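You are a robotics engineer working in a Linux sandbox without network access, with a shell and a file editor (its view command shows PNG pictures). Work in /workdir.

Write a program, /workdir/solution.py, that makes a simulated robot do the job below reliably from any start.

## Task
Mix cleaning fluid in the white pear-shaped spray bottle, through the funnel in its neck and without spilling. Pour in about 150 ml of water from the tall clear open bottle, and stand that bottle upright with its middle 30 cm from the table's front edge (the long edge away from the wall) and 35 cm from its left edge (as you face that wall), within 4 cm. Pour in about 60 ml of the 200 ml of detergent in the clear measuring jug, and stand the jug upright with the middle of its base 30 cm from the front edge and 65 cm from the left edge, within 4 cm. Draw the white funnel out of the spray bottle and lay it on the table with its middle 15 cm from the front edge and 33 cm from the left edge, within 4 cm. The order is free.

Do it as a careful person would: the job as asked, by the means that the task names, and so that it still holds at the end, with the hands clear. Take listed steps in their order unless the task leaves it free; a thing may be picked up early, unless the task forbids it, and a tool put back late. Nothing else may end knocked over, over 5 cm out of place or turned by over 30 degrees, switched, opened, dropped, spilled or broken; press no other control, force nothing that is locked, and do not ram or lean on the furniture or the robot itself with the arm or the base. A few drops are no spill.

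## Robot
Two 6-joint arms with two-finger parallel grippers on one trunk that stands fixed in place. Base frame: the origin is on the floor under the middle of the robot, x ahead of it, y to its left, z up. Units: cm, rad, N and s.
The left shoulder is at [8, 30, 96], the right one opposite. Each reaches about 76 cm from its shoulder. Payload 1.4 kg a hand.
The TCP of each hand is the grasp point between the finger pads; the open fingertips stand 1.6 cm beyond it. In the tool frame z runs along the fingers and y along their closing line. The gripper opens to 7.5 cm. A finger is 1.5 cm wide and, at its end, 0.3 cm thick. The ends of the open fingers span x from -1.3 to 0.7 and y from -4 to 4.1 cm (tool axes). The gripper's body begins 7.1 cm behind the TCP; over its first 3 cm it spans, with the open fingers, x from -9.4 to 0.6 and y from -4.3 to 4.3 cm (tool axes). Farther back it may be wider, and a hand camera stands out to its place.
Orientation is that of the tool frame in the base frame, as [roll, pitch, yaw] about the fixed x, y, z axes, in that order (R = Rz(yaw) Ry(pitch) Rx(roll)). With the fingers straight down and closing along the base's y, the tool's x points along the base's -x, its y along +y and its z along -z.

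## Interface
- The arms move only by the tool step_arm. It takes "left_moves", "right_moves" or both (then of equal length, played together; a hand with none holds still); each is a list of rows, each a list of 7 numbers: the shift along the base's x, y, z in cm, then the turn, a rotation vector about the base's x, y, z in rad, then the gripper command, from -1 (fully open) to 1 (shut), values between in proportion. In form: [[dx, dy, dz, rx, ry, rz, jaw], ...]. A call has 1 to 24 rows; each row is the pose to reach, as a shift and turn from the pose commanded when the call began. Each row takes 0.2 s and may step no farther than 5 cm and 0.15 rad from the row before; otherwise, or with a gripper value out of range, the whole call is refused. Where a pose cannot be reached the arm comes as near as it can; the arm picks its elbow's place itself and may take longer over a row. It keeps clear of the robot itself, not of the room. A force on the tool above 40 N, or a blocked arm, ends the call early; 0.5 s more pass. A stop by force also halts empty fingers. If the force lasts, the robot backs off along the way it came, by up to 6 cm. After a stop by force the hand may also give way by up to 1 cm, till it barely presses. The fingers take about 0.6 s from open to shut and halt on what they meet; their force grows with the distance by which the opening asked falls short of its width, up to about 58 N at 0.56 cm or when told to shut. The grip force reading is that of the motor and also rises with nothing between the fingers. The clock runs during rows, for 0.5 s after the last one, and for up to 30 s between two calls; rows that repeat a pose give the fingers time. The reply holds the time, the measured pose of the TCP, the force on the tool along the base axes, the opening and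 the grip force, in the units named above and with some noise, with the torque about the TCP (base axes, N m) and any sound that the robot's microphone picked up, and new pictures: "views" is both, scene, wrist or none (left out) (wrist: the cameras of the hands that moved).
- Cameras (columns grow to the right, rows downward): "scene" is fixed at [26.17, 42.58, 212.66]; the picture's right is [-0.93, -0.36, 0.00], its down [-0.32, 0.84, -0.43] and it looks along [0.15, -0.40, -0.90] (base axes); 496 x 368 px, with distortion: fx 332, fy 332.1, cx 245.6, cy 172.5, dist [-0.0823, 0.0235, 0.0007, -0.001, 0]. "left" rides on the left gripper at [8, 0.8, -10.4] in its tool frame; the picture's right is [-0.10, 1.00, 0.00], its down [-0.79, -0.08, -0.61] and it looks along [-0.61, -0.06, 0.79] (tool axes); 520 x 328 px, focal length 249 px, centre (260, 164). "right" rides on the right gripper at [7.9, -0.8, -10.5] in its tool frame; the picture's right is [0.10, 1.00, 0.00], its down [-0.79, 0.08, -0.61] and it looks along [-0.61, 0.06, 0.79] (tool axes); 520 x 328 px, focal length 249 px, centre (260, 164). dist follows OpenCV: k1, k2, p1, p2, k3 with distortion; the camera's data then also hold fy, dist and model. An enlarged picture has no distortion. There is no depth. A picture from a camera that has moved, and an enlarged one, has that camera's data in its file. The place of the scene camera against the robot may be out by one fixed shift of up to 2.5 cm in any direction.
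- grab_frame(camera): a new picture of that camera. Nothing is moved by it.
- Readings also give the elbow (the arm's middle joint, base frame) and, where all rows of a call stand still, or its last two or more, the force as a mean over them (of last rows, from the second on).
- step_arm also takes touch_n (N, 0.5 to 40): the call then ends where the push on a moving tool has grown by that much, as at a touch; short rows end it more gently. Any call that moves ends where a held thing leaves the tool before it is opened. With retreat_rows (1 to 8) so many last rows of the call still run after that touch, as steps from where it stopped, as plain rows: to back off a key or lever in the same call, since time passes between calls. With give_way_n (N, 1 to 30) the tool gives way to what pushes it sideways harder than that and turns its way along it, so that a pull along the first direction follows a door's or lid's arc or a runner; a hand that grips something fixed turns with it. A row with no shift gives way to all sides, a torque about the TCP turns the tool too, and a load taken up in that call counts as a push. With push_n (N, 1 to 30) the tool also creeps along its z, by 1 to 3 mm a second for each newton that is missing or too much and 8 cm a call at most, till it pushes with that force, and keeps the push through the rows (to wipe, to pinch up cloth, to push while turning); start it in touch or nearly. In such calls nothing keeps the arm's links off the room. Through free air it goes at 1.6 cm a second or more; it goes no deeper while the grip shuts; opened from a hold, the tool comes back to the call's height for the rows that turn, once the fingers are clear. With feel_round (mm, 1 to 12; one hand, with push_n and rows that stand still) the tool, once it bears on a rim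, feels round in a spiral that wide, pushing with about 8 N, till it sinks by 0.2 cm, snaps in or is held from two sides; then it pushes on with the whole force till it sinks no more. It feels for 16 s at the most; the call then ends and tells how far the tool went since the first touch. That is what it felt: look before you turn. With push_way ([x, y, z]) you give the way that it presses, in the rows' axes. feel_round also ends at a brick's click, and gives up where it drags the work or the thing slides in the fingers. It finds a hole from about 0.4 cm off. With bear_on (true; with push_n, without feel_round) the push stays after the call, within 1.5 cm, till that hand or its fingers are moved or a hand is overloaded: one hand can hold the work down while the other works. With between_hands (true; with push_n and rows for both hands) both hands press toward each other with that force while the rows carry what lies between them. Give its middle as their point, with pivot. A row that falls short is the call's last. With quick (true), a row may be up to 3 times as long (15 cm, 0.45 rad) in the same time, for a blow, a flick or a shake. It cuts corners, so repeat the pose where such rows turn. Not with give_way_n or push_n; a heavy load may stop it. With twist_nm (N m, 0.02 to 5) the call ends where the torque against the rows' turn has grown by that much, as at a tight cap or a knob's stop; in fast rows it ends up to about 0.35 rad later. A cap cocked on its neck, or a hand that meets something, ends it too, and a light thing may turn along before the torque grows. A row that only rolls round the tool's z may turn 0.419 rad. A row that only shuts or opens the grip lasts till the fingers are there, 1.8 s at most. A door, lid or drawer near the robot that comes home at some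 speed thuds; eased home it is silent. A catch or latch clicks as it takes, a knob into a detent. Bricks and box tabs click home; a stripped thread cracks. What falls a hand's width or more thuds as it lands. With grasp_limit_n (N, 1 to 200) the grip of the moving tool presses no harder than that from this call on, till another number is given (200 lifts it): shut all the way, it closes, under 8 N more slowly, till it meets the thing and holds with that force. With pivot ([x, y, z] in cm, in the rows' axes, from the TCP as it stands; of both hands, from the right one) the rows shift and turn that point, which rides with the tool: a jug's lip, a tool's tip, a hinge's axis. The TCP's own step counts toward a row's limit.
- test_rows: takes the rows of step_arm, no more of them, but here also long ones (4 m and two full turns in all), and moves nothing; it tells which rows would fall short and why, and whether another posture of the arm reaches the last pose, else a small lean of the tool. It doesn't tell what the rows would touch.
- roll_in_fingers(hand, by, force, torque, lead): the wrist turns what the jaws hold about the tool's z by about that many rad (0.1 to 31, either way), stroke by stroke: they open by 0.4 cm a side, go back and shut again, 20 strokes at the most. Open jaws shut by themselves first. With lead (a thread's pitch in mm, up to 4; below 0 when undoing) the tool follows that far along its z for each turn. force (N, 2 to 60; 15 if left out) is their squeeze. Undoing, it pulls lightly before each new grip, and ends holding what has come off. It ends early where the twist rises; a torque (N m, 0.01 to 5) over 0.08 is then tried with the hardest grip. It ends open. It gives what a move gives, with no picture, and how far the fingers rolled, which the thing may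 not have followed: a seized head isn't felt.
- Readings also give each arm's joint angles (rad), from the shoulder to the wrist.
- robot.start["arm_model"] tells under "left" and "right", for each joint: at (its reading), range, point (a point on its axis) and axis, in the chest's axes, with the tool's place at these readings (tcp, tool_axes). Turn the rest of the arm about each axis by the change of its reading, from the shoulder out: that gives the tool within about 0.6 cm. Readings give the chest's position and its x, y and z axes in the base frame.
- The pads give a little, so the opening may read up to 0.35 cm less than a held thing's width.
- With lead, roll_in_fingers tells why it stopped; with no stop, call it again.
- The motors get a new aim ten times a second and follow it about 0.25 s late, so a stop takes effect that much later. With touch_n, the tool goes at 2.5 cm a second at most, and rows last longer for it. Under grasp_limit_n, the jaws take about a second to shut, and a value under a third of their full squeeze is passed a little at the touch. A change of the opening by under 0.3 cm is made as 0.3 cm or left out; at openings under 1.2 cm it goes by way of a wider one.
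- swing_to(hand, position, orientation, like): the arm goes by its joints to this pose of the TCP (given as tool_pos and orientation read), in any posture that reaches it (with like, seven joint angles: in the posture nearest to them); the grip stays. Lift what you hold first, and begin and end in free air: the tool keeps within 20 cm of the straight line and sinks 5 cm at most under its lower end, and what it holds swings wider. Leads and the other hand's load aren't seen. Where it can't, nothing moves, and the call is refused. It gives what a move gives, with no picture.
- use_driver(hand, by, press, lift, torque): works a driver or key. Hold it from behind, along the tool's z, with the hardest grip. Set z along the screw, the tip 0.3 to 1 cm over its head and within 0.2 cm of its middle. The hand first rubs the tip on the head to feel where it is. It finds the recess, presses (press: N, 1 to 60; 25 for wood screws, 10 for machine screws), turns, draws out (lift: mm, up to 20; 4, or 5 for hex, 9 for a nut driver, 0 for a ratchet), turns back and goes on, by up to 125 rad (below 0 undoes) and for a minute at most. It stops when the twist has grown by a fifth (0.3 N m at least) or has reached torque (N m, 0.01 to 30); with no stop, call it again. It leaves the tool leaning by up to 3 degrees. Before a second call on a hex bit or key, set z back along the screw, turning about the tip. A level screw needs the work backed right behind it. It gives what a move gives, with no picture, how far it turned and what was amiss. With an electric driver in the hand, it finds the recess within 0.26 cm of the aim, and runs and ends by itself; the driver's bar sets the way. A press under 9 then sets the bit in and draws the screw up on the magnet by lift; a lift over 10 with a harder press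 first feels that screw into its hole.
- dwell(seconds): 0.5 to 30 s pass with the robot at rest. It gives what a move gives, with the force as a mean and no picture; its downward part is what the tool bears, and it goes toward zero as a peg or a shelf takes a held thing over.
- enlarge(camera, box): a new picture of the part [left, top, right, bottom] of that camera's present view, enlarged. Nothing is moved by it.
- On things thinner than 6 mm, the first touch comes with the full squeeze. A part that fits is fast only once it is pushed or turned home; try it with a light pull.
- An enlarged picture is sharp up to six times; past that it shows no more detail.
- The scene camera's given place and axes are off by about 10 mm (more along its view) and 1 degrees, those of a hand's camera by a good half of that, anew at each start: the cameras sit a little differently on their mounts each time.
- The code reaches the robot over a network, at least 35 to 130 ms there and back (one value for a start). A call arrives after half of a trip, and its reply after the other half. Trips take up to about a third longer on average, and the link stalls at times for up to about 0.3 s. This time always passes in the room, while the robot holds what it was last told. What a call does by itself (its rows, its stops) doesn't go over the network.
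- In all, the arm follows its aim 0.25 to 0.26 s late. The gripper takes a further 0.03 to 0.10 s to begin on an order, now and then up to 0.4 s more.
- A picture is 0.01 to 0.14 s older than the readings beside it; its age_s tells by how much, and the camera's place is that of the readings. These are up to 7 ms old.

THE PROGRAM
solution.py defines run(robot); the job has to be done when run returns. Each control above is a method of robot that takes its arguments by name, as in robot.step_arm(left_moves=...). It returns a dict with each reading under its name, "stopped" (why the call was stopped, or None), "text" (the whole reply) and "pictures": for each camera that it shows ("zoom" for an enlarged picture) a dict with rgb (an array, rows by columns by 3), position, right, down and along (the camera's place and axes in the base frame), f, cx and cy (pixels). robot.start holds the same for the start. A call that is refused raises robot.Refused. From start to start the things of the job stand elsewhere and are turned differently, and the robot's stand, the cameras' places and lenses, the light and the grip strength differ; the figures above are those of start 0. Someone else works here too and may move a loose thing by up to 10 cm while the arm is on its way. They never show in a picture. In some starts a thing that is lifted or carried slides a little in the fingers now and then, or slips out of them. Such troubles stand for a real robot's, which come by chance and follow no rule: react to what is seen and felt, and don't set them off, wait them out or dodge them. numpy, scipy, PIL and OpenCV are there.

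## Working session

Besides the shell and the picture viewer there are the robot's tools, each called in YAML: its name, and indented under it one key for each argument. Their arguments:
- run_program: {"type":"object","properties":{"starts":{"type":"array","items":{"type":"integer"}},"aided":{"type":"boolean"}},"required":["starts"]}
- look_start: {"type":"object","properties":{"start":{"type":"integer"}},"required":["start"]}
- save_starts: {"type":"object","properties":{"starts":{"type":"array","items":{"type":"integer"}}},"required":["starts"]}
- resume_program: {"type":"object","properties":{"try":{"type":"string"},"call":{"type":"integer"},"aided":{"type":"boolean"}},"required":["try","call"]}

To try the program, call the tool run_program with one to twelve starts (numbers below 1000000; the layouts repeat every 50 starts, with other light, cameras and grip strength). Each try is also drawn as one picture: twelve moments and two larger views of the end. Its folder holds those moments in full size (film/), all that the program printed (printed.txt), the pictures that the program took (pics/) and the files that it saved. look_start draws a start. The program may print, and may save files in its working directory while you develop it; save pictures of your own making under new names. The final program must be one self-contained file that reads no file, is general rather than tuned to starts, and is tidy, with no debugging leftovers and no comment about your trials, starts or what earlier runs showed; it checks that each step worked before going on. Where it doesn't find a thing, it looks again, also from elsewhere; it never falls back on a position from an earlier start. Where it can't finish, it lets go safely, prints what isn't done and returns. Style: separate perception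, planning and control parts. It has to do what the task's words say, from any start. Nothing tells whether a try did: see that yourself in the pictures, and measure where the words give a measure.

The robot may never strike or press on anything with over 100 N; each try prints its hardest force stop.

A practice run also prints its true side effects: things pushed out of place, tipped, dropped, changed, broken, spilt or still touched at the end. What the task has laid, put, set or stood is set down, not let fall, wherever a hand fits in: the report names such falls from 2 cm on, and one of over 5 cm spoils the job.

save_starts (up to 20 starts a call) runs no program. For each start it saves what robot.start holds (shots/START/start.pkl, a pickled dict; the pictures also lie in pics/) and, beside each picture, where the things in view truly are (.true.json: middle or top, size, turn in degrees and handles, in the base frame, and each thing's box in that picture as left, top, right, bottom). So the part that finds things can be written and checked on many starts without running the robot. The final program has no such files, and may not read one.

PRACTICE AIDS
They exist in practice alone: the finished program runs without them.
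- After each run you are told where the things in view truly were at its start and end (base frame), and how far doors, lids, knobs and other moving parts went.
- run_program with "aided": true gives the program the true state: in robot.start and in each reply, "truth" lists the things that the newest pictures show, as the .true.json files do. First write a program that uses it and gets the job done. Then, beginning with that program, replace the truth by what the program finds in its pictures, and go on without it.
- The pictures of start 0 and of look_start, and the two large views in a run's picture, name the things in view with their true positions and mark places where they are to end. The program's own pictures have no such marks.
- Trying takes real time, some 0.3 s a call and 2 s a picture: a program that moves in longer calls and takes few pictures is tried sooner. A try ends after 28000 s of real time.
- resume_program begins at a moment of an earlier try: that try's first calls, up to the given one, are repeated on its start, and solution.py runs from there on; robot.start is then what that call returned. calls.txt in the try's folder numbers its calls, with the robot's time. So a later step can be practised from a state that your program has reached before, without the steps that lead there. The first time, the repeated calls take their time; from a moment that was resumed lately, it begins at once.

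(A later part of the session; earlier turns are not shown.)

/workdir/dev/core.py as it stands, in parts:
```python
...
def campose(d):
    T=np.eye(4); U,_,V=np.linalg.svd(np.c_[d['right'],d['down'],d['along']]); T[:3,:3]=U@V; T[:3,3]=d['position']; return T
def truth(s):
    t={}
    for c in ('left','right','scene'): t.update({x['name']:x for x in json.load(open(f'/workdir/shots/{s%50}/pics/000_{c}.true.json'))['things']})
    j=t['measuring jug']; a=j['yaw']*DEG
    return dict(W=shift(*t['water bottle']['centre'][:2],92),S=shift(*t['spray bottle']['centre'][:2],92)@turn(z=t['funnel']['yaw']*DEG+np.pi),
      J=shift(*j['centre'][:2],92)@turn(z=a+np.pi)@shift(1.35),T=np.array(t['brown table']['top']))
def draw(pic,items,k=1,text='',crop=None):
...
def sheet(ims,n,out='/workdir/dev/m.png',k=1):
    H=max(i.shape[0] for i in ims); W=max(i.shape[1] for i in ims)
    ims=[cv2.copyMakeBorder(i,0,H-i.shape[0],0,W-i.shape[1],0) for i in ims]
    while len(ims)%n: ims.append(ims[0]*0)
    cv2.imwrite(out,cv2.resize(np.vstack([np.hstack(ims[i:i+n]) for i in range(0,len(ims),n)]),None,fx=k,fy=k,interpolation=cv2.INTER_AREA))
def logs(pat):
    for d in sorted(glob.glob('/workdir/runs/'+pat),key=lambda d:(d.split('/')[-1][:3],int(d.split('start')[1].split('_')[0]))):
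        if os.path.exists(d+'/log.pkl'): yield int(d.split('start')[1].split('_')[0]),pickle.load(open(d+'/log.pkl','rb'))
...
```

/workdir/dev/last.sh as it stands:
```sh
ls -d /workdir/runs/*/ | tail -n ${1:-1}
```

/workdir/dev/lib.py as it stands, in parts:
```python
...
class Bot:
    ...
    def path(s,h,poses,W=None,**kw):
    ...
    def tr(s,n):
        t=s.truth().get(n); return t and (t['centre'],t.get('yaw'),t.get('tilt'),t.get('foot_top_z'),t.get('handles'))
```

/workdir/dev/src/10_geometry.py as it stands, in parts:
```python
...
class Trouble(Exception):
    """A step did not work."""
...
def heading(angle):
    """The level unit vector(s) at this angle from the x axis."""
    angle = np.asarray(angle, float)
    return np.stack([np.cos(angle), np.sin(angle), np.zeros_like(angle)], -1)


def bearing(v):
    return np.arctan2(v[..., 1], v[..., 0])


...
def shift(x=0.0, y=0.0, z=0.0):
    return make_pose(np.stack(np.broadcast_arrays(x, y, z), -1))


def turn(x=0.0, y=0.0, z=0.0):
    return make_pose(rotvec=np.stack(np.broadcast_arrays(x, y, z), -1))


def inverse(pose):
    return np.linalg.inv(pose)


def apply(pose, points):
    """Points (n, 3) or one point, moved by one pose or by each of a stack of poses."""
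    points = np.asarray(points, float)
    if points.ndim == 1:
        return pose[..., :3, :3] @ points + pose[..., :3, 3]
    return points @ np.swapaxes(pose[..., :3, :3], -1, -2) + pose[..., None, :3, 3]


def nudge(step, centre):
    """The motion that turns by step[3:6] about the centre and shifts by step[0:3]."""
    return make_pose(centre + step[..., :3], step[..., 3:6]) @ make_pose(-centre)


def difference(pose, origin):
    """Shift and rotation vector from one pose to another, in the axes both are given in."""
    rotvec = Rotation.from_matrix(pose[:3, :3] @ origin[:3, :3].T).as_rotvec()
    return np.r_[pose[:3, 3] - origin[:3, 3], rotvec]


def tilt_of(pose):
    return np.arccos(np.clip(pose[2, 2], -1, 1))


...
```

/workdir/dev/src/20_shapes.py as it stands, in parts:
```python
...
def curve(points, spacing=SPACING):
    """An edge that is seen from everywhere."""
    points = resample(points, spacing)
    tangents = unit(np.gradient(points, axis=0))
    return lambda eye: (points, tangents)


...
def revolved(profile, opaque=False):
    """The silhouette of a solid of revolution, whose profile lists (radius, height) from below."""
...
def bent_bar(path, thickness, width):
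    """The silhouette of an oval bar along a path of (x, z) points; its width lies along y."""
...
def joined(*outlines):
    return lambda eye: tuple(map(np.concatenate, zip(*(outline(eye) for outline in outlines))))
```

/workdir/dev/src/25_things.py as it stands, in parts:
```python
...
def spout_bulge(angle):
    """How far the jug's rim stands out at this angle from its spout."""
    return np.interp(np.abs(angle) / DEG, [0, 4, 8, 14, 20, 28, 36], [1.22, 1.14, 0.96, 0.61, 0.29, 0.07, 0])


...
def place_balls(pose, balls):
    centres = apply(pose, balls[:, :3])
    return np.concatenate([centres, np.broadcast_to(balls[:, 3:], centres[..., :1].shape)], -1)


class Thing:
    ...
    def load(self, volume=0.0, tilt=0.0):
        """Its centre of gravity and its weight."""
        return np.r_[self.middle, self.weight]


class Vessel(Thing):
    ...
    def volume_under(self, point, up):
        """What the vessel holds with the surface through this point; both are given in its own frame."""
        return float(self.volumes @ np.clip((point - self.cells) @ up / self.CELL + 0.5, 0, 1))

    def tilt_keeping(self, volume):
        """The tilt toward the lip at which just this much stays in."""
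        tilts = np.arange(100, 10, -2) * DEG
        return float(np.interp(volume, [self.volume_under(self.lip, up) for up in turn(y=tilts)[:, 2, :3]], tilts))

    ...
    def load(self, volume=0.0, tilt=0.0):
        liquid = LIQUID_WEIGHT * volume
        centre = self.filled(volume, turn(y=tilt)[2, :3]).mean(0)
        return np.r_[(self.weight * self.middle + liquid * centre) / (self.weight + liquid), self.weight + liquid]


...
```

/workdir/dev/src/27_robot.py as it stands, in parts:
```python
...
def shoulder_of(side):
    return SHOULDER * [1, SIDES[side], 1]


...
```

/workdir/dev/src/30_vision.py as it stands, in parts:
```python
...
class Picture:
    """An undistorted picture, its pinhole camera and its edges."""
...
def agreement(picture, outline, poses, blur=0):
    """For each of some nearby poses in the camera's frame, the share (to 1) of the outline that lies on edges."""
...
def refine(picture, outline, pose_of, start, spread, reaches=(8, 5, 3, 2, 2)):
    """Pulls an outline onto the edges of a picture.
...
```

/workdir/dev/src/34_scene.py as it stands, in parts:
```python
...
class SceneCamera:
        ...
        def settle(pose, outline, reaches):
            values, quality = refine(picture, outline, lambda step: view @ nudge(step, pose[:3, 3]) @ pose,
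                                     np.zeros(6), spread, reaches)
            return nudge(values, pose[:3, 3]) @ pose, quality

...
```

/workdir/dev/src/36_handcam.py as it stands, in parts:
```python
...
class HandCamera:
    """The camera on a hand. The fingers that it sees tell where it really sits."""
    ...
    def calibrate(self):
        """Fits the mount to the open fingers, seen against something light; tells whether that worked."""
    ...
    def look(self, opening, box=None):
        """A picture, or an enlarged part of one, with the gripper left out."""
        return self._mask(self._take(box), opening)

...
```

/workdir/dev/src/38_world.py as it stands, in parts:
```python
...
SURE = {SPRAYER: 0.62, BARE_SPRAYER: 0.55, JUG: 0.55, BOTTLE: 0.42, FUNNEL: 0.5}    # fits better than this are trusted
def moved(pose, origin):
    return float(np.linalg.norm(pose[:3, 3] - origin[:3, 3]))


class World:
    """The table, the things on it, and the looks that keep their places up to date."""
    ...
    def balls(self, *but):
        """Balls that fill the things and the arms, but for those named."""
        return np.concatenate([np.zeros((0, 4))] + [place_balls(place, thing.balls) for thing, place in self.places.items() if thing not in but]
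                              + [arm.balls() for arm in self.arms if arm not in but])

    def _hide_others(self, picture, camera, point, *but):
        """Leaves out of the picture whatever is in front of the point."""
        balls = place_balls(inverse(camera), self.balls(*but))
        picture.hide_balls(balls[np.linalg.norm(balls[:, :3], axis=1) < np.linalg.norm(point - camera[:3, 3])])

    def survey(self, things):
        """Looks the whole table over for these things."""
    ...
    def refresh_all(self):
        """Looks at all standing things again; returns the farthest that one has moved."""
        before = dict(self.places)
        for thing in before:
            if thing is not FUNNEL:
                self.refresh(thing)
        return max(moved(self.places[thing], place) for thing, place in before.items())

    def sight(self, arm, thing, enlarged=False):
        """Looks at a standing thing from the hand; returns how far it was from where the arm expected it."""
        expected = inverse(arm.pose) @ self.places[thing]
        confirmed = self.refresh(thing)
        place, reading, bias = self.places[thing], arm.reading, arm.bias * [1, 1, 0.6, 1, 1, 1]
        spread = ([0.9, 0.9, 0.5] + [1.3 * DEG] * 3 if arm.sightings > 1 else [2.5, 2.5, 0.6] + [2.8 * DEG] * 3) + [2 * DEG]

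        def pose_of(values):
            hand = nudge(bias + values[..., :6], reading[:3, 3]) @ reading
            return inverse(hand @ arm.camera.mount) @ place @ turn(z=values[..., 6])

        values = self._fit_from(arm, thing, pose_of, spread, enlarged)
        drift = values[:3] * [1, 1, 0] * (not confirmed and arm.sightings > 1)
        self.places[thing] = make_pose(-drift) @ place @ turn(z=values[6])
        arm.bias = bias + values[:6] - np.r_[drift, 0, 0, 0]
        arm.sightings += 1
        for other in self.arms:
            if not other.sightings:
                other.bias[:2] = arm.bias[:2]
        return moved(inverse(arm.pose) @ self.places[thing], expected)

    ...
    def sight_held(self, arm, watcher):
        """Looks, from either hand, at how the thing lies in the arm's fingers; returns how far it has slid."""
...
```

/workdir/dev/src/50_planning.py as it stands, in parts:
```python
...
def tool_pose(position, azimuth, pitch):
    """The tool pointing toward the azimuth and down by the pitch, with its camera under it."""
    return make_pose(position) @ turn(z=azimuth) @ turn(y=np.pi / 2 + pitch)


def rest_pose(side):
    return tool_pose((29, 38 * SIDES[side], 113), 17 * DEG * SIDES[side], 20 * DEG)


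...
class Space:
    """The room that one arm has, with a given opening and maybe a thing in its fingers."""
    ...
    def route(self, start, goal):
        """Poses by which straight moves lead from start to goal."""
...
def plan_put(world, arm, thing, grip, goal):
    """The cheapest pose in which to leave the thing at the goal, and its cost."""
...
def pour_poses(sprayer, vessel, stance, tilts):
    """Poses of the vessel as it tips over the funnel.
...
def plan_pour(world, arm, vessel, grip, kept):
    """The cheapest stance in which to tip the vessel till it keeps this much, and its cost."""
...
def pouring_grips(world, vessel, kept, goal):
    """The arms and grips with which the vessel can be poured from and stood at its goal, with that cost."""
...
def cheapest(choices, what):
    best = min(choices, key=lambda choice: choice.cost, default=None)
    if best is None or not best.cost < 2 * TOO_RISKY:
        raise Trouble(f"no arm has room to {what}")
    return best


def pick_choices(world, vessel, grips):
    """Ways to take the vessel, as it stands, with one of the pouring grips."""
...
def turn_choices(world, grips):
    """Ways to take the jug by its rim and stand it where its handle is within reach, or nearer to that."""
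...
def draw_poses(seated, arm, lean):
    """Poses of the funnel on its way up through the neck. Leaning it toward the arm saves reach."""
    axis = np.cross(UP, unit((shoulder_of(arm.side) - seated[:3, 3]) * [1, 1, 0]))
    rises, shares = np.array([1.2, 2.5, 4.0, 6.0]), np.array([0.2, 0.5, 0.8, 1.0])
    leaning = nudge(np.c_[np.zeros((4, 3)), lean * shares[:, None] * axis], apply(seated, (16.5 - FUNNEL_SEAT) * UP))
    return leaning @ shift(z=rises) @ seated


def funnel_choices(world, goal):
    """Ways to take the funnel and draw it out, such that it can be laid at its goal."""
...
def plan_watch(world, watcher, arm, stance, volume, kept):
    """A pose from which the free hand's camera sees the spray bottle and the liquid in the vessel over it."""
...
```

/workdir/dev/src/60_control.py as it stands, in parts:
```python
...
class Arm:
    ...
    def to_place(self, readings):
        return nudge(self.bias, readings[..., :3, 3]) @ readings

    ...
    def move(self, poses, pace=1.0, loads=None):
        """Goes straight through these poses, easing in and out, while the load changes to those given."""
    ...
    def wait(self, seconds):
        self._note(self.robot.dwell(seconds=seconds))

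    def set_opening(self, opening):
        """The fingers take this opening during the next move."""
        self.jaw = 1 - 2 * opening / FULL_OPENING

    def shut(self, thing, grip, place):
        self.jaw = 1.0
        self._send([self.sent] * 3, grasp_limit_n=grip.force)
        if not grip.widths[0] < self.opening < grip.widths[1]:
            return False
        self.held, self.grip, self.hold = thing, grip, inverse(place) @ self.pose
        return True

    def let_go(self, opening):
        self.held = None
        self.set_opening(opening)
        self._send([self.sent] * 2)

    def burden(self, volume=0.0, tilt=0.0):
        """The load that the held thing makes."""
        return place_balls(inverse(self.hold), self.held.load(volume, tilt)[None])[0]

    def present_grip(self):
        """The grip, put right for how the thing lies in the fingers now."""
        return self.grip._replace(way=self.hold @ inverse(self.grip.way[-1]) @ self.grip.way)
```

```bash
cd /workdir && python - <<'E'
p='/workdir/dev/src/38_world.py'; s=open(p).read()
a=s.index('        return np.concatenate([np.zeros((0, 4))]'); b=s.index('    def _hide_others')
s=s[:a]+'''        places = {**self.places, **{arm.held: arm.pose @ inverse(arm.hold) for arm in self.arms if arm.held}}
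        parts = [place_balls(place, thing.balls) for thing, place in places.items() if thing not in but]
        return np.concatenate([np.zeros((0, 4)), *parts, *(arm.balls() for arm in self.arms if arm not in but)])

'''+s[b:]
s=s.replace('''        spread = ([0.9, 0.9, 0.5] + [1.3 * DEG] * 3 if arm.sightings > 1 else [2.5, 2.5, 0.6] + [2.8 * DEG] * 3) + [2 * DEG]
''','''        tied = max(each.sightings for each in self.arms) > 1
        spread = [0.9 if tied else 2.5] * 2 + [0.5] + [(1.3 if arm.sightings > 1 else 2.8) * DEG] * 3 + [2 * DEG]
''').replace('(not confirmed and arm.sightings > 1)','(tied and not confirmed)')
s+='''
    def gauge(self, arm, watcher, expected, spread):
        return expected
'''
open(p,'w').write(s)
E
cat > dev/src/80_job.py <<'E'
# ----------------------------------------------------------------------------------------------
# The job
# ----------------------------------------------------------------------------------------------

DOSES = {BOTTLE: 150.0, JUG: 60.0}
USUAL_FILLS = {BOTTLE: 300.0, JUG: 200.0}
GOALS = {BOTTLE: (30, 35), JUG: (30, 65), FUNNEL: (15, 33)}     # from the table's front and left edges


class Job:
    def __init__(self, robot):
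        self.arms = [Arm(robot, side) for side in SIDES]
        self.world = World(robot, self.arms)
        self.volumes = dict(USUAL_FILLS)    # what each vessel holds now
        self.fills = {}                     # what it held before the first pour

    def goal(self, thing):
        front, left = GOALS[thing]
        return apply(self.world.table, (front, -left, 0))

    def kept(self, vessel):
        """What is to stay in the vessel."""
        return self.fills.get(vessel, self.volumes[vessel]) - DOSES[vessel]

    def other(self, arm):
        return self.arms[arm is self.arms[0]]

    # Moving about

    def travel(self, arm, goal):
        space = Space(self.world, arm, arm.opening, arm.held, arm.hold if arm.held else None)
        arm.move(space.route(arm.aim, goal), 0.6 if arm.held else 1.0)

    def park(self, arm):
        rest = arm.to_place(rest_pose(arm.side))
        if moved(arm.aim, rest) > 1:
            self.travel(arm, rest)

    def get_ready(self):
        for arm in self.arms:
            start = arm.aim
            arm.move([tool_pose(start[:3, 3] + [0, 0, 3], bearing(start[:3, 3] - shoulder_of(arm.side)), 60 * DEG),
                      rest_pose(arm.side)])
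            if not arm.camera.calibrate():
                raise Trouble(f"the {arm.side} camera does not see its fingers")
        self.world.survey([SPRAYER, JUG, BOTTLE])

    # Taking and leaving

    def take(self, thing, plan, stand=None):
        """Takes the thing in the way that plan() finds best. It is looked for as part of the stand it sits in."""
        world, stand = self.world, stand or thing
        for _ in range(4):
            world.refresh_all()
            choice = plan()
            arm, grip = choice.arm, choice.grip
            seat = inverse(world.places[stand]) @ choice.place
            self.park(self.other(arm))
            arm.set_opening(grip.opening)
            self.travel(arm, choice.place @ grip.way[0])
            if max(world.sight(arm, stand), world.refresh_all()) < 2:
                break
        else:
            raise Trouble(f"the {thing.name} is not where it is expected")
        try:
            for _ in range(3):
                arm.move(world.places[stand] @ seat @ grip.way[1], 0.7)
                arm.settle()
                surprise = world.sight(arm, stand)
                if surprise > 2.5:
                    raise Trouble(f"the {thing.name} has moved")
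                if surprise < 0.4:
                    break
            place = world.places[stand] @ seat
            arm.move(place @ grip.way[1:], 0.4)
            arm.settle()
            if not arm.shut(thing, grip, place):
                arm.let_go(grip.opening)
                arm.move(place @ grip.way[1], 0.4)
                raise Trouble(f"the fingers missed the {thing.name}")
        except Trouble:
            raise
        del world.places[stand]
        return choice._replace(place=place)

    def lift(self, arm):
        arm.move(shift(z=np.array([0.3, LIFT])) @ arm.aim, 0.6, arm.burden(self.volumes[arm.held]))
        arm.settle(0.8)
        self.world.sight_held(arm, arm)

    def leave(self, arm, place):
        """Sets the held thing down at this place and draws the fingers back from it."""
        thing = arm.held
        self.travel(arm, shift(z=LIFT) @ place @ arm.hold)
        self.world.sight_held(arm, arm)
        arm.move(shift(z=1.5) @ place @ arm.hold, 0.4)
        arm.settle(0.8)
        arm.move(shift(z=np.array([-0.3, 0])) @ place @ arm.hold, 0.4, [arm.load, arm.load * [1, 1, 1, 0]])
        away = place @ arm.present_grip().way[1]
        self.world.places[thing] = place
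        arm.let_go(arm.grip.opening)
        arm.move(away, 0.4)

    # Pouring

    def tip(self, arm, stance, tilts, pace):
        """Tips the held vessel through these tilts, allowing for the weight that runs out."""
        vessel = arm.held
        poses = pour_poses(self.world.places[SPRAYER], vessel, stance, tilts)
        loads = []
        for tilt in tilts:
            self.volumes[vessel] = min(self.volumes[vessel], vessel.volume_under(vessel.lip, turn(y=tilt)[2, :3]))
            loads.append(arm.burden(self.volumes[vessel], tilt))
        arm.move(poses @ arm.hold, pace, loads)

    def pour(self, vessel):
        world = self.world

        def plan():
            grips = list(pouring_grips(world, vessel, self.kept(vessel), self.goal(vessel)))
            choices = list(pick_choices(world, vessel, grips))
            if vessel is JUG and grips and min([99] + [c.cost for c in choices]) > 3 + min(cost for *_, cost in grips):
                choices += turn_choices(world, grips)
            return cheapest(choices, f"pour from the {vessel.name}")

        for _ in range(4):
            choice = self.take(vessel, plan)
            arm = choice.arm
            self.lift(arm)
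            if choice.target is None:
                break
            self.leave(arm, choice.target)
        watcher = self.other(arm)
        stance, _ = plan_pour(world, arm, vessel, arm.present_grip(), self.kept(vessel))
        self.travel(arm, pour_poses(world.places[SPRAYER], vessel, stance, 0.0) @ arm.hold)
        self.travel(watcher, plan_watch(world, watcher, arm, stance, self.volumes[vessel], self.kept(vessel)))
        self.tip(arm, stance, np.linspace(0, GAUGE_TILT, 5), 0.6)
        self.fills[vessel] = self.volumes[vessel]
        for share in (0.4, 0.8, 1.0, None):
            world.sight(watcher, SPRAYER, True)
            world.sight_held(arm, watcher)
            world.gauge(arm, watcher, self.volumes[vessel], 40)
            if share is None:
                break
            tilts = np.linspace(GAUGE_TILT, vessel.tilt_keeping(self.fills[vessel] - share * DOSES[vessel]), 16)
            self.tip(arm, stance, tilts, 0.3)
            watcher.camera.look(7.5)
            arm.wait(3)
            hold = arm.hold
            world.sight_held(arm, watcher)
            arm.hold = hold
            self.tip(arm, stance, tilts[::-1], 0.5)
        self.tip(arm, stance, np.linspace(GAUGE_TILT, 0, 5), 0.6)
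        self.park(watcher)
        self.leave(arm, plan_put(world, arm, vessel, arm.present_grip(), self.goal(vessel))[0])

    def clear_funnel(self):
        world = self.world
        choice = self.take(FUNNEL, lambda: cheapest(funnel_choices(world, self.goal(FUNNEL)), "draw the funnel"), SPRAYER)
        arm = choice.arm
        world.places[BARE_SPRAYER] = choice.place @ shift(z=-FUNNEL_SEAT)
        arm.move(draw_poses(choice.place, arm, choice.target) @ arm.hold, 0.3, arm.burden())
        world.sight_held(arm, arm)
        self.leave(arm, plan_put(world, arm, FUNNEL, arm.present_grip(), self.goal(FUNNEL))[0])
        self.park(arm)


def run(robot):
    job = Job(robot)
    job.get_ready()
    job.pour(BOTTLE)
    job.pour(JUG)
    job.clear_funnel()
E
cat > dev/debug.py <<'E'


# ---- dev hooks (appended by build.sh dev) ----
import pickle as _pk, time as _tm, traceback as _tb
np.set_printoptions(precision=2, suppress=True, linewidth=200)
_LOG, _NOW = [], {"t": 0, "truth": {}}
_out = open("debug.txt", "w")
def _say(*a): print("%5.1f" % _NOW["t"], *a, file=_out, flush=True)
def _p(T): return "%s az%d pitch%d" % (T[:3, 3].round(1), bearing(T[:3, 2]) / DEG, -np.arcsin(np.clip(T[2, 2],-1,1)) / DEG)
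def _d(d): return "%s %s" % (d[:3], (d[3:] / DEG).round(1))
def _keep(tag, picture, thing, pose, **k):
    _LOG.append(dict(tag=tag, t=_NOW["t"], rgb=picture.rgb.astype("u1"), f=picture.focal, c=picture.centre, hidden=np.packbits(picture.hidden, 1), thing=thing and thing.name, pose=pose, **k))
    return len(_LOG) - 1
def _hook(owner, name):
    def deco(f):
        old = owner[name] if isinstance(owner, dict) else getattr(owner, name)
        new = lambda *a, **k: f(old, *a, **k)
        owner.__setitem__(name, new) if isinstance(owner, dict) else setattr(owner, name, new)
    return deco
_last = {}
@_hook(globals(), "refine")
def _(old, picture, outline, pose_of, *a):
    r = old(picture, outline, pose_of, *a); _last.update(pic=picture, pose=pose_of(r[0]), q=r[1]); return r
@_hook(globals(), "fit")
def _(old, picture, outline, pose_of, *a):
    r = old(picture, outline, pose_of, *a); _last.update(pic=picture, pose=pose_of(r[0]), q=r[1], q0=r[1]); return r
@_hook(World, "_fit_from")
def _(old, self, arm, thing, *a):
    try: return old(self, arm, thing, *a)
    finally: _last["id"] = "#%d q%.2f/%.2f" % (_keep(arm.side, _last["pic"], thing, _last["pose"]), _last["q0"], _last["q"])
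@_hook(HandCamera, "calibrate")
def _(old, self):
    m = self.mount; r = old(self); _say("calibrate", self.side, "q%.2f" % _last["q"], _d(difference(self.mount, m))); return r
@_hook(SceneCamera, "find")
def _(old, self, picture, thing, spots):
    r = old(self, picture, thing, spots)
    if r[1] < SURE[thing] + 0.04 and picture.rgb.shape[1] < 600: _say("  weak scene fit", thing.name, r[0][:2, 3], "q%.2f #%d" % (r[1], _keep("scene", picture, thing, inverse(self.pose) @ r[0])))
    return r
@_hook(World, "refresh")
def _(old, self, thing, *a, **k):
    b = self.places.get(thing); r = old(self, thing, *a, **k)
    if r and (b is None or moved(b, self.places[thing]) > 0.5): _say("  scene:", thing.name, self.places[thing][:2, 3] - self.table[:2, 3], "yaw %d" % (bearing(self.places[thing][:3, 0]) / DEG), "" if b is None else "MOVED " + _d(difference(self.places[thing], b)))
    return r
@_hook(World, "sight")
def _(old, self, arm, thing, *a, **k):
    r = old(self, arm, thing, *a, **k); _say("sight", arm.side, thing.name[:12], _last["id"], "surprise %.2f bias" % r, _d(arm.bias)); return r
@_hook(World, "sight_held")
def _(old, self, arm, watcher, *a):
    h = arm.hold; r = old(self, arm, watcher, *a); tr = _NOW["truth"].get(arm.held.name, {})
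    _say("held", arm.held.name, "by", watcher.side, _last["id"], "slid %.2f" % r, _d(difference(arm.hold, h)), "tilt %.1f" % (tilt_of(arm.pose @ inverse(arm.hold)) / DEG), "true", tr.get("tilt"))
    _LOG[-1].update(place=arm.pose @ inverse(arm.hold)); return r
@_hook(Arm, "shut")
def _(old, self, thing, grip, place):
    r = old(self, thing, grip, place); _say("shut", self.side, thing.name, r, self.opening, _p(self.pose), "off", _d(difference(inverse(place) @ self.pose, grip.way[-1]))); return r
@_hook(Arm, "move")
def _(old, self, *a, **k):
    old(self, *a, **k); d = difference(self.reading, self.goal)
    if np.linalg.norm(d[:3]) > 0.9: _say("  move", self.side, _p(self.goal), "miss", _d(d), "load", self.load[3:])
@_hook(Trouble, "__init__")
def _(old, self, *a): old(self, *a); _say("TROUBLE", *a, _last.get("id"))
class _Robot:
    def __init__(s, r): s.r = r; s.start = r.start; s.Refused = r.Refused
    def __getattr__(s, n):
        def call(**k):
            r = getattr(s.r, n)(**k); _NOW["t"] = r.get("t", _NOW["t"])
            if r.get("truth"): _NOW["truth"] = {t["name"]: t for t in r["truth"]}
            extra = [l for l in r["text"].split("\n") if not l.startswith(("left_", "right_", "chest", "t:"))]
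            if extra and not r.get("pictures"): _say("  text:", extra)
            return r
        return call
@_hook(globals(), "run")
def _(old, robot):
    try: old(_Robot(robot))
    except Exception: _say(_tb.format_exc()); print("CRASH", _tb.format_exc()[-300:])
    finally: _pk.dump(_LOG, open("fits.pkl", "wb"))
E
cat > dev/build.sh <<'E'
cd /workdir; python - "$@" <<'P'
import glob,sys
s='\n\n'.join(open(f).read() for f in sorted(glob.glob('dev/src/*.py')))
if sys.argv[1:]: s+=open('dev/debug.py').read()+''.join(open(f).read() for f in sys.argv[2:])
open('solution.py','w').write(s); compile(s,'solution.py','exec'); print(s.count('\n'),'lines')
P
E
cat > dev/show.py <<'E'
"""show.py RUN_GLOB ids... : overlays of logged fits -> dev/m.png ; env K scale, N columns, RAW=1 no overlay"""
import sys; sys.path.insert(0,'/workdir/dev')
from core import *
TH={t.name:t for t in(SPRAYER,BARE_SPRAYER,JUG,BOTTLE,FUNNEL)}
def fits(pat): return pickle.load(open(sorted(glob.glob('/workdir/runs/'+pat))[-1]+'/fits.pkl','rb'))
def pic_of(e):
    p=Picture(e['rgb'],e['f'],e['c']); p.hidden=np.unpackbits(e['hidden'],1)[:,:p.rgb.shape[1]].copy(); return p
if __name__=='__main__':
    L=fits(sys.argv[1]); ids=[int(i) for i in sys.argv[2:]] or range(len(L))
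    sheet([draw(pic_of(L[i]),[] if os.environ.get('RAW') else [(TH[L[i]['thing']].outline,L[i]['pose'])]+[(lambda e,x=x:(x,x),L[i]['pose']) for x in L[i].get('extra',[])],1,'#%d %s t%.0f'%(i,L[i]['tag'],L[i]['t'])) for i in ids],int(os.environ.get('N',3)),k=float(os.environ.get('K',1)))
E
bash dev/build.sh dev
```

```text
1523 lines
```

run_program:
  starts: [0]
  aided: true

```text
start 0: the program ran to its end; ended at 119 s after 115 calls; force stops 0; side effects: jug is still touched; picture: runs/013_start0/film.png
truly, at the start (base frame, cm): water bottle middle [56.7, 21.1, 103.4], turned -176.0 degrees; spray bottle middle [56.2, -2.4, 100.2], turned 94.0 degrees; brown table top [74.5, -15.0, 92.0], turned -90.0 degrees; measuring jug middle [51.1, -31.1, 99.2], turned -97.0 degrees; funnel middle [56.3, -3.3, 109.4], turned 94.0 degrees; spray head middle [65.3, -42.0, 93.5], turned to -0.0 degrees (shut 0.0, open 360.0)
truly, at the end (base frame, cm): water bottle middle [64.3, 9.5, 103.4], turned 175.0 degrees; spray bottle middle [56.2, -2.4, 100.2], turned 94.0 degrees; brown table top [74.5, -15.0, 92.0], turned -90.0 degrees; measuring jug middle [51.3, -31.2, 102.0], turned -94.0 degrees; funnel middle [56.3, -3.3, 109.4], turned 94.0 degrees; spray head middle [65.3, -42.0, 93.5], turned to -0.0 degrees (shut 0.0, open 360.0); spray head collar middle [68.1, -39.6, 93.8], turned 130.0 degrees; spray nozzle middle [67.7, -46.2, 93.0], turned to 90.0 degrees (shut 0.0, open 180.0); spray head trigger middle [69.6, -43.3, 93.4], turned to -0.0 degrees (shut 0.0, open 20.0); bottle cap middle [85.0, -13.4, 93.6], turned -90.0 degrees
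truly, parts that move: spray head turns from 0 (shut) to 360 (open) degrees: -0 at the start, -0 to -0 on the way, -0 at the end; spray head trigger turns from 0 (shut) to 20 (open) degrees: -0 at the start, -0 to -0 on the way, -0 at the end; spray nozzle turns from 0 (shut) to 180 (open) degrees: 90 at the start, 90 to 90 on the way, 90 at the end
CRASH e "solution.py", line 1477, in _
    try: return old(self, arm, thing, *a)
                ~~~^^^^^^^^^^^^^^^^^^^^^^
  File "solution.py", line 852, in _fit_from
    raise Trouble(f"the {arm.side} hand does not see the {thing.name}")
<run_path>.Trouble: the right hand does not see the measuring jug
```

```bash
cd /workdir; cat $(bash dev/last.sh)/debug.txt
```

```text
  3.4   text: ["left joints allow a turn about the tool's z of: [2.094, -2.094]"]
  3.4 calibrate left q0.98 [-0.96  0.02 -0.12] [ 0.4 -0.3 -0.1]
  7.8   text: ["right joints allow a turn about the tool's z of: [2.094, -2.094]"]
  7.8 calibrate right q0.96 [-0.43 -0.09  1.34] [-0.2  0.  -0. ]
  7.8   scene: spray bottle with the funnel [ 22.07 -47.42] yaw -85 
  7.8   scene: measuring jug [ 17.22 -74.42] yaw 83 
  7.8   scene: water bottle [ 22.62 -24.02] yaw 0 
 13.5   text: ["left joints allow a turn about the tool's z of: [2.094, -2.094]"]
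 13.5 sight left water bottle #0 q0.73/0.73 surprise 2.10 bias [-1.84 -0.45  0.8 ] [ 2.4 -4.7 -0.3]
 16.1   text: ["left joints allow a turn about the tool's z of: [2.094, -2.094]"]
 16.1 sight left water bottle #1 q0.73/0.73 surprise 0.18 bias [-1.75 -0.67  0.99] [ 2.6 -4.2 -0.3]
 18.9   text: ["left joints allow a turn about the tool's z of: [2.094, -1.92]"]
 19.7   text: ["left joints allow a turn about the tool's z of: [2.094, -1.92]"]
 19.7 sight left water bottle #2 q0.81/0.81 surprise 0.40 bias [-1.8  -0.41  1.22] [ 2.7 -4.7 -0.3]
 22.3   text: ["left joints allow a turn about the tool's z of: [2.094, -1.92]"]
 23.1   text: ["left joints allow a turn about the tool's z of: [2.094, -1.92]"]
 24.4   text: ["left joints allow a turn about the tool's z of: [2.094, -1.92]"]
 24.4 shut left water bottle True 5.57 [ 56.8  20.7 105.7] az-10 pitch9 off [-0.03  0.11  0.21] [ 0.3  0.2 -0.1]
 27.2   text: ["left joints allow a turn about the tool's z of: [2.094, -1.92]"]
 28.0   text: ["left joints allow a turn about the tool's z of: [2.094, -1.92]"]
 28.0 held water bottle by left #3 q0.56/0.56 slid 1.06 [-0.02 -0.11  0.87] [ 2.4 -1.1 -0. ] tilt 3.2 true 1
 30.7   text: ["left joints allow a turn about the tool's z of: [2.094, -1.92]"]
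 35.3   text: ["right joints allow a turn about the tool's z of: [3.491, -0.349]"]
 38.7   text: ["left joints allow a turn about the tool's z of: [1.222, -2.618]"]
 38.7 sight right spray bottle #4 q0.87/0.81 surprise 2.63 bias [ 0.41 -0.29 -0.82] [-5.3  1.   0.1]
 38.7 held water bottle by right #5 q0.72/0.74 slid 1.40 [-0.17  0.67 -0.79] [-3.4  2.1 -0. ] tilt 41.9 true 42
 45.2   text: ["left joints allow a turn about the tool's z of: [0.698, -3.316]"]
 48.9 held water bottle by right #6 q0.53/0.51 slid 1.44 [-0.02  0.26  0.91] [-2.3 -3.9  0. ] tilt 83.4 true 80
 52.7   text: ["left joints allow a turn about the tool's z of: [1.222, -2.793]"]
 52.7   move left [ 61.2   8.  117. ] az-15 pitch19 miss [ 0.12 -0.19 -1.22] [0.5 1.2 0.1] load [2.98]
 52.7   weak scene fit spray bottle with the funnel [55.59 -2.63] q0.60 #7
 52.7   weak scene fit spray bottle with the funnel [55.64 -2.64] q0.59 #8
 52.7 sight right spray bottle #9 q0.86/0.83 surprise 0.12 bias [ 0.41 -0.29 -0.55] [-5.7  1.9  0.4]
 52.7 held water bottle by right #10 q0.68/0.70 slid 0.41 [-0.27 -0.15  0.02] [ 0.2  0.5 -0.2] tilt 44.8 true 46
 60.0   text: ["left joints allow a turn about the tool's z of: [0.698, -3.316]"]
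 63.6 held water bottle by right #11 q0.44/0.43 slid 1.56 [-0.11  0.65  1.01] [-0.6 -4.1  0.1] tilt 86.3 true 83
 67.6   text: ["left joints allow a turn about the tool's z of: [1.222, -2.793]"]
 67.6   move left [ 61.    8.  117.2] az-15 pitch19 miss [ 0.19 -0.25 -1.27] [0.9 1.2 0. ] load [2.38]
 67.6   weak scene fit spray bottle with the funnel [55.59 -2.64] q0.57 #12
 67.6   weak scene fit spray bottle with the funnel [55.64 -2.66] q0.58 #13
 67.6 sight right spray bottle #14 q0.86/0.80 surprise 0.11 bias [ 0.41 -0.29 -0.4 ] [-5.8  2.3  0.5]
 67.6 held water bottle by right #15 q0.66/0.67 slid 0.37 [0.09 0.11 0.03] [-1.4  0.7  0.1] tilt 44.6 true 46
 75.1   text: ["left joints allow a turn about the tool's z of: [0.698, -3.316]"]
 78.8 held water bottle by right #16 q0.39/0.38 slid 1.76 [-0.19  0.46  0.96] [ 2.1 -5.  -0. ] tilt 89.1 true 85
 82.9   text: ["left joints allow a turn about the tool's z of: [1.222, -2.793]"]
 82.9   move left [ 61.    7.8 117.2] az-14 pitch20 miss [ 0.2  -0.18 -1.05] [ 0.7  1.  -0.2] load [2.08]
 82.9   weak scene fit spray bottle with the funnel [55.62 -2.63] q0.59 #17
 82.9   weak scene fit spray bottle with the funnel [55.64 -2.64] q0.57 #18
 82.9 sight right spray bottle #19 q0.83/0.81 surprise 0.06 bias [ 0.41 -0.29 -0.33] [-6.   2.5  0.6]
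 82.9 held water bottle by right #20 q0.64/0.67 slid 0.10 [-0.05 -0.04  0.04] [-0.   0.2 -0. ] tilt 45.3 true 47
 88.2   text: ["left joints allow a turn about the tool's z of: [1.92, -1.92]"]
 92.4   text: ["right joints allow a turn about the tool's z of: [2.094, -2.094]"]
 94.3   text: ["left joints allow a turn about the tool's z of: [2.094, -1.92]"]
 94.3 held water bottle by left #21 q0.57/0.57 slid 1.12 [0.5  0.14 0.  ] [ 0.5 -2.6  0.3] tilt 2.6 true 3
 96.1   text: ["left joints allow a turn about the tool's z of: [2.094, -1.92]"]
 98.7   text: ["left joints allow a turn about the tool's z of: [2.094, -1.92]"]
 99.9   text: ["left joints allow a turn about the tool's z of: [2.094, -1.92]"]
102.0   text: ["left joints allow a turn about the tool's z of: [2.094, -1.92]"]
102.0   scene: water bottle [ 30.26 -35.57] yaw -109 MOVED [ 0.28 -0.56  0.  ] [0. 0. 0.]
106.6   text: ["left joints allow a turn about the tool's z of: [2.094, -2.094]"]
108.6   text: ["right joints allow a turn about the tool's z of: [2.094, -2.094]"]
108.6 sight right measuring ju #22 q0.61/0.61 surprise 1.80 bias [-0.44  0.01 -0.94] [-1.8  4.5  1.1]
111.2   text: ["right joints allow a turn about the tool's z of: [2.094, -2.094]"]
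112.0   text: ["right joints allow a turn about the tool's z of: [2.094, -2.094]"]
112.0 sight right measuring ju #23 q0.57/0.57 surprise 0.39 bias [-0.16  0.04 -1.24] [-1.   4.6  0.8]
114.2   text: ["right joints allow a turn about the tool's z of: [2.094, -1.92]"]
115.0   text: ["right joints allow a turn about the tool's z of: [2.094, -1.92]"]
116.4   text: ["right joints allow a turn about the tool's z of: [2.094, -1.92]"]
116.4 shut right measuring jug True 0.96 [ 49.8 -39.2 100.7] az-5 pitch19 off [ 0.01 -0.04  0.03] [-0.2 -0.3 -0.1]
119.2   text: ["right joints allow a turn about the tool's z of: [1.92, -2.094]"]
119.2 TROUBLE the right hand does not see the measuring jug #23 q0.57/0.57
119.2 Traceback (most recent call last):
  File "solution.py", line 1521, in _
    try: old(_Robot(robot))
         ~~~^^^^^^^^^^^^^^^
  File "solution.py", line 1447, in run
    job.pour(JUG)
    ~~~~~~~~^^^^^
  File "solution.py", line 1404, in pour
    self.lift(arm)
    ~~~~~~~~~^^^^^
  File "solution.py", line 1364, in lift
    self.world.sight_held(arm, arm)
    ~~~~~~~~~~~~~~~~~~~~~^^^^^^^^^^
  File "solution.py", line 1465, in <lambda>
    new = lambda *a, **k: f(old, *a, **k)
                          ~^^^^^^^^^^^^^^
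  File "solution.py", line 1497, in _
    h = arm.hold; r = old(self, arm, watcher, *a); tr = _NOW["truth"].get(arm.held.name, {})
                      ~~~^^^^^^^^^^^^^^^^^^^^^^^^
  File "solution.py", line 865, in sight_held
    values = self._fit_from(watcher, thing, lambda step: view @ nudge(step, np.zeros(3)) @ seat,
                            [0.8] * 3 + [4 * DEG] * 3, watcher is not arm)
  File "solution.py", line 1465, in <lambda>
    new = lambda *a, **k: f(old, *a, **k)
                          ~^^^^^^^^^^^^^^
  File "solution.py", line 1477, in _
    try: return old(self, arm, thing, *a)
                ~~~^^^^^^^^^^^^^^^^^^^^^^
  File "solution.py", line 852, in _fit_from
    raise Trouble(f"the {arm.side} hand does not see the {thing.name}")
<run_path>.Trouble: the right hand does not see the measuring jug
```

```bash
cd /workdir && wc -l dev/src/* | tail -12; sed -i 's/("left_", "right_", "chest", "t:")/("left_", "right_", "chest", "t:", "left joints", "right joints")/' dev/debug.py; python dev/show.py '013*' 0 2 3 4 5 6 10 15 20 22 23 24
```

```text
  116 dev/src/10_geometry.py
   67 dev/src/20_shapes.py
  147 dev/src/25_things.py
   93 dev/src/27_robot.py
  137 dev/src/30_vision.py
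  119 dev/src/34_scene.py
   55 dev/src/36_handcam.py
  123 dev/src/38_world.py
  277 dev/src/50_planning.py
  121 dev/src/60_control.py
  173 dev/src/80_job.py
 1428 total
```

View /workdir/dev/m.png

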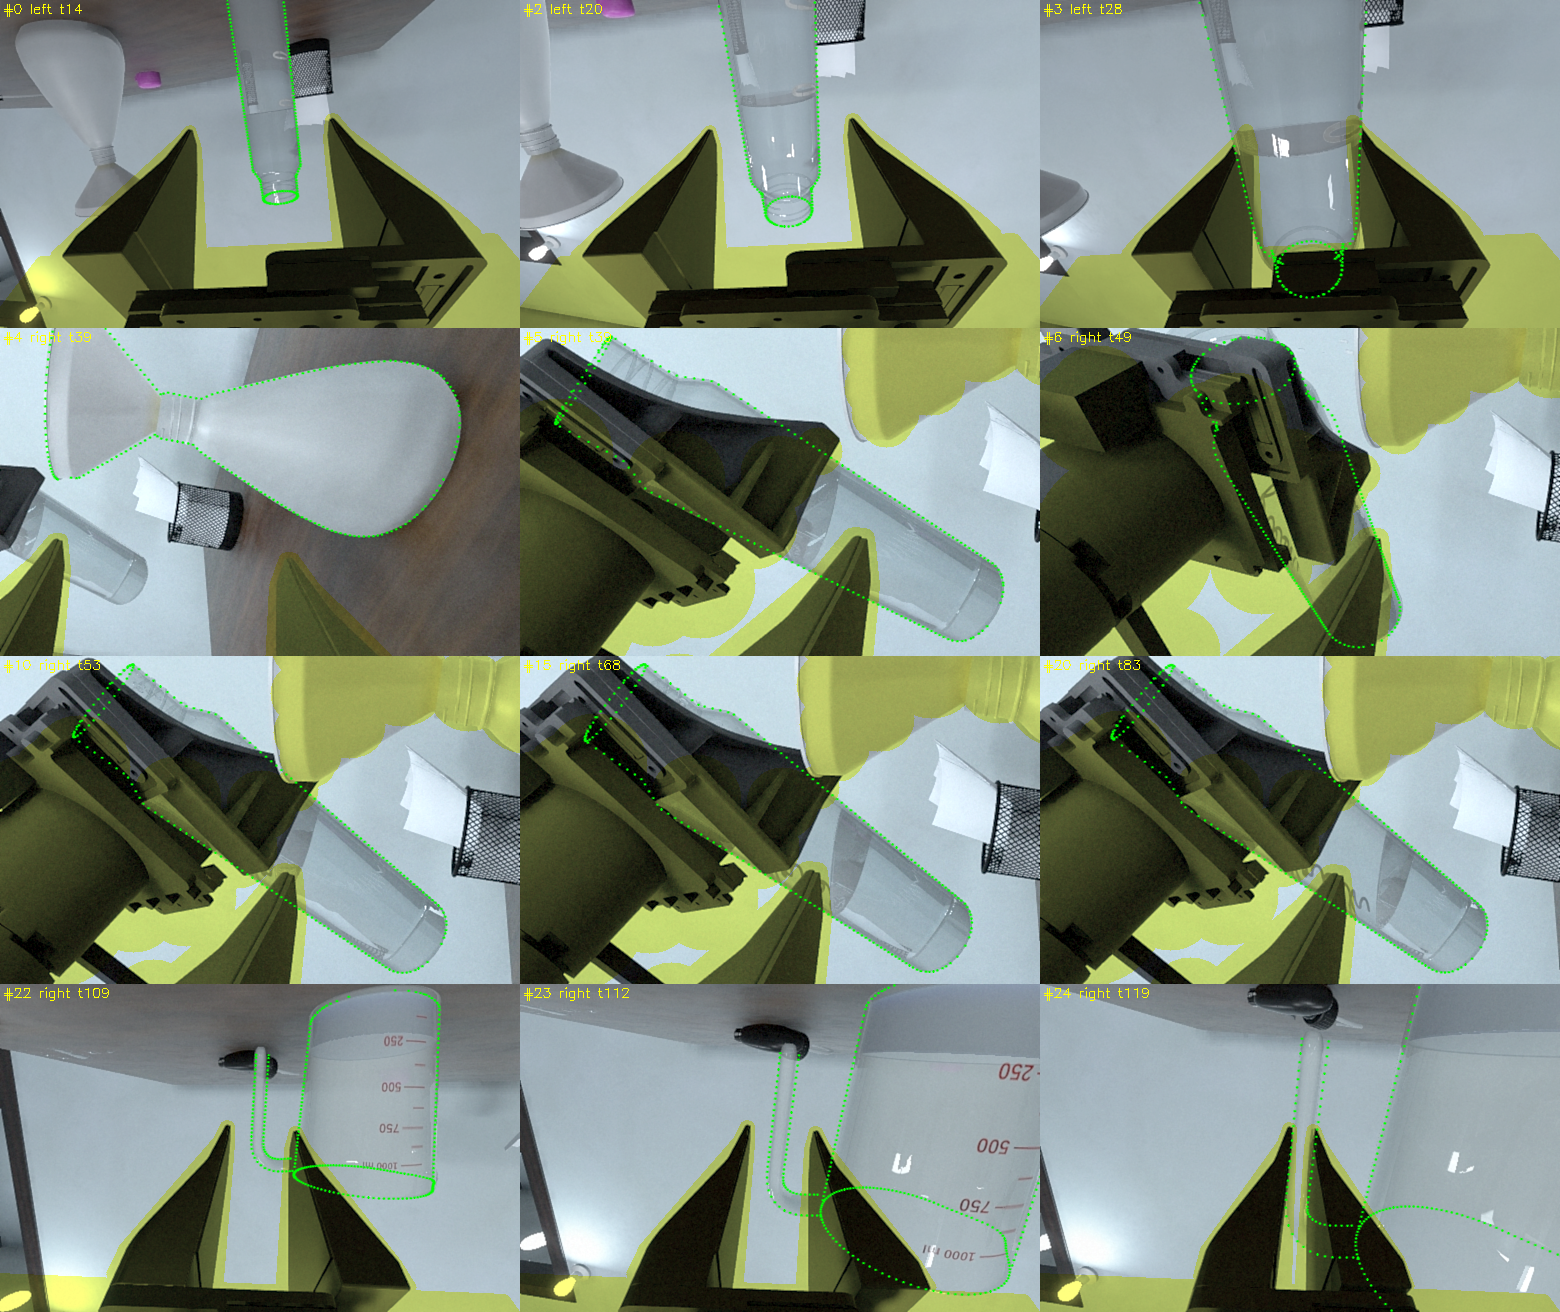

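```bash
cd /workdir && cat > dev/jugfit.py <<'E'
import sys; sys.path.insert(0,'/workdir/dev')
from show import *
from scipy.optimize import least_squares
class Fake:
    def __init__(s,st): s.start=pickle.load(open(f'/workdir/shots/{st}/start.pkl','rb'))
    def grab_frame(s,camera): return {'pictures':{camera:s.pic}}
V=[(pic_of(e),e['pose']) for e in fits('013*')[22:24]]
for s,L in logs('010*'):
    f=Fake(s); cam=HandCamera(f,'right')
    for e in L:
        f.pic=e['pic']
        if e['tag']=='cal' and e['cam']=='right': cam.calibrate()
        if e['tag'] in('hJ','J'):
            pic=cam.look(7.5) if e['tag']=='hJ' else P_(e['pic']); g=inverse(campose(e['pic']))@truth(s)['J']; m=apply(g,JUG.middle)
            x,q=fit(pic,JUG.outline,lambda x:nudge(x,m)@g,[1.5]*3+[3*DEG]*3)
            if q>.5: V.append((pic,nudge(x,m)@g))
print(len(V))
def ol(a):
    xt,xb,zb,zt,th,w,r0,r1,rr=a
    H=[(-6.2,zt-.11),(xt+1.85,zt),(xt+1.15,zt-.14),(xt+.55,zt-.55),(xt+.14,zt-1.16),(xt,zt-1.88),(xb,3.4)]
    ang=np.linspace(-np.pi,np.pi,361)
    return joined(revolved([(0,0),(r0-.3,0),(r0,.35),(r1,14.2)]),curve((5.97+spout_bulge(ang))[:,None]*heading(ang)+rr*UP),bent_bar(H,th,w))
a=np.array([-9.6,-9.3,3.4,13.38,1.1,2.15,5.05,5.95,14.47])
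def score(a,upd=False):
    o=ol(a); Q=[]
    for i,(pic,g) in enumerate(V):
        m=apply(g,JUG.middle); x,q=refine(pic,o,lambda x:nudge(x,m)@g,np.zeros(6),[1]*3+[3*DEG]*3,(4,2)); Q.append(agreement(pic,o,(nudge(x,m)@g)[None],1)[0])
        if upd: V[i]=pic,nudge(x,m)@g
    return np.mean(Q)
print(score(a,1))
for it in range(3):
    for k in(0,1,3,4,5,6,7,8):
        d=np.eye(9)[k]*.08; s0,s1,s2=score(a-d),score(a),score(a+d); a=a+d*np.clip((s2-s0)/max(2*(2*s1-s0-s2),1e-4),-1,1)
    print(a,score(a,1))
sheet([draw(p,[(ol(a),g)],1.5) for p,g in V[:2]],2)
E
python dev/jugfit.py
```

```text
26
0.753019897043101
[-9.68 -9.33  3.4  13.3   1.11  2.19  5.06  5.94 14.43] 0.7550490183185641
[-9.73 -9.34  3.4  13.28  1.1   2.22  5.06  5.93 14.45] 0.7566595109194284
[-9.73 -9.31  3.4  13.3   1.08  2.22  5.07  5.94 14.49] 0.756911172572093
```

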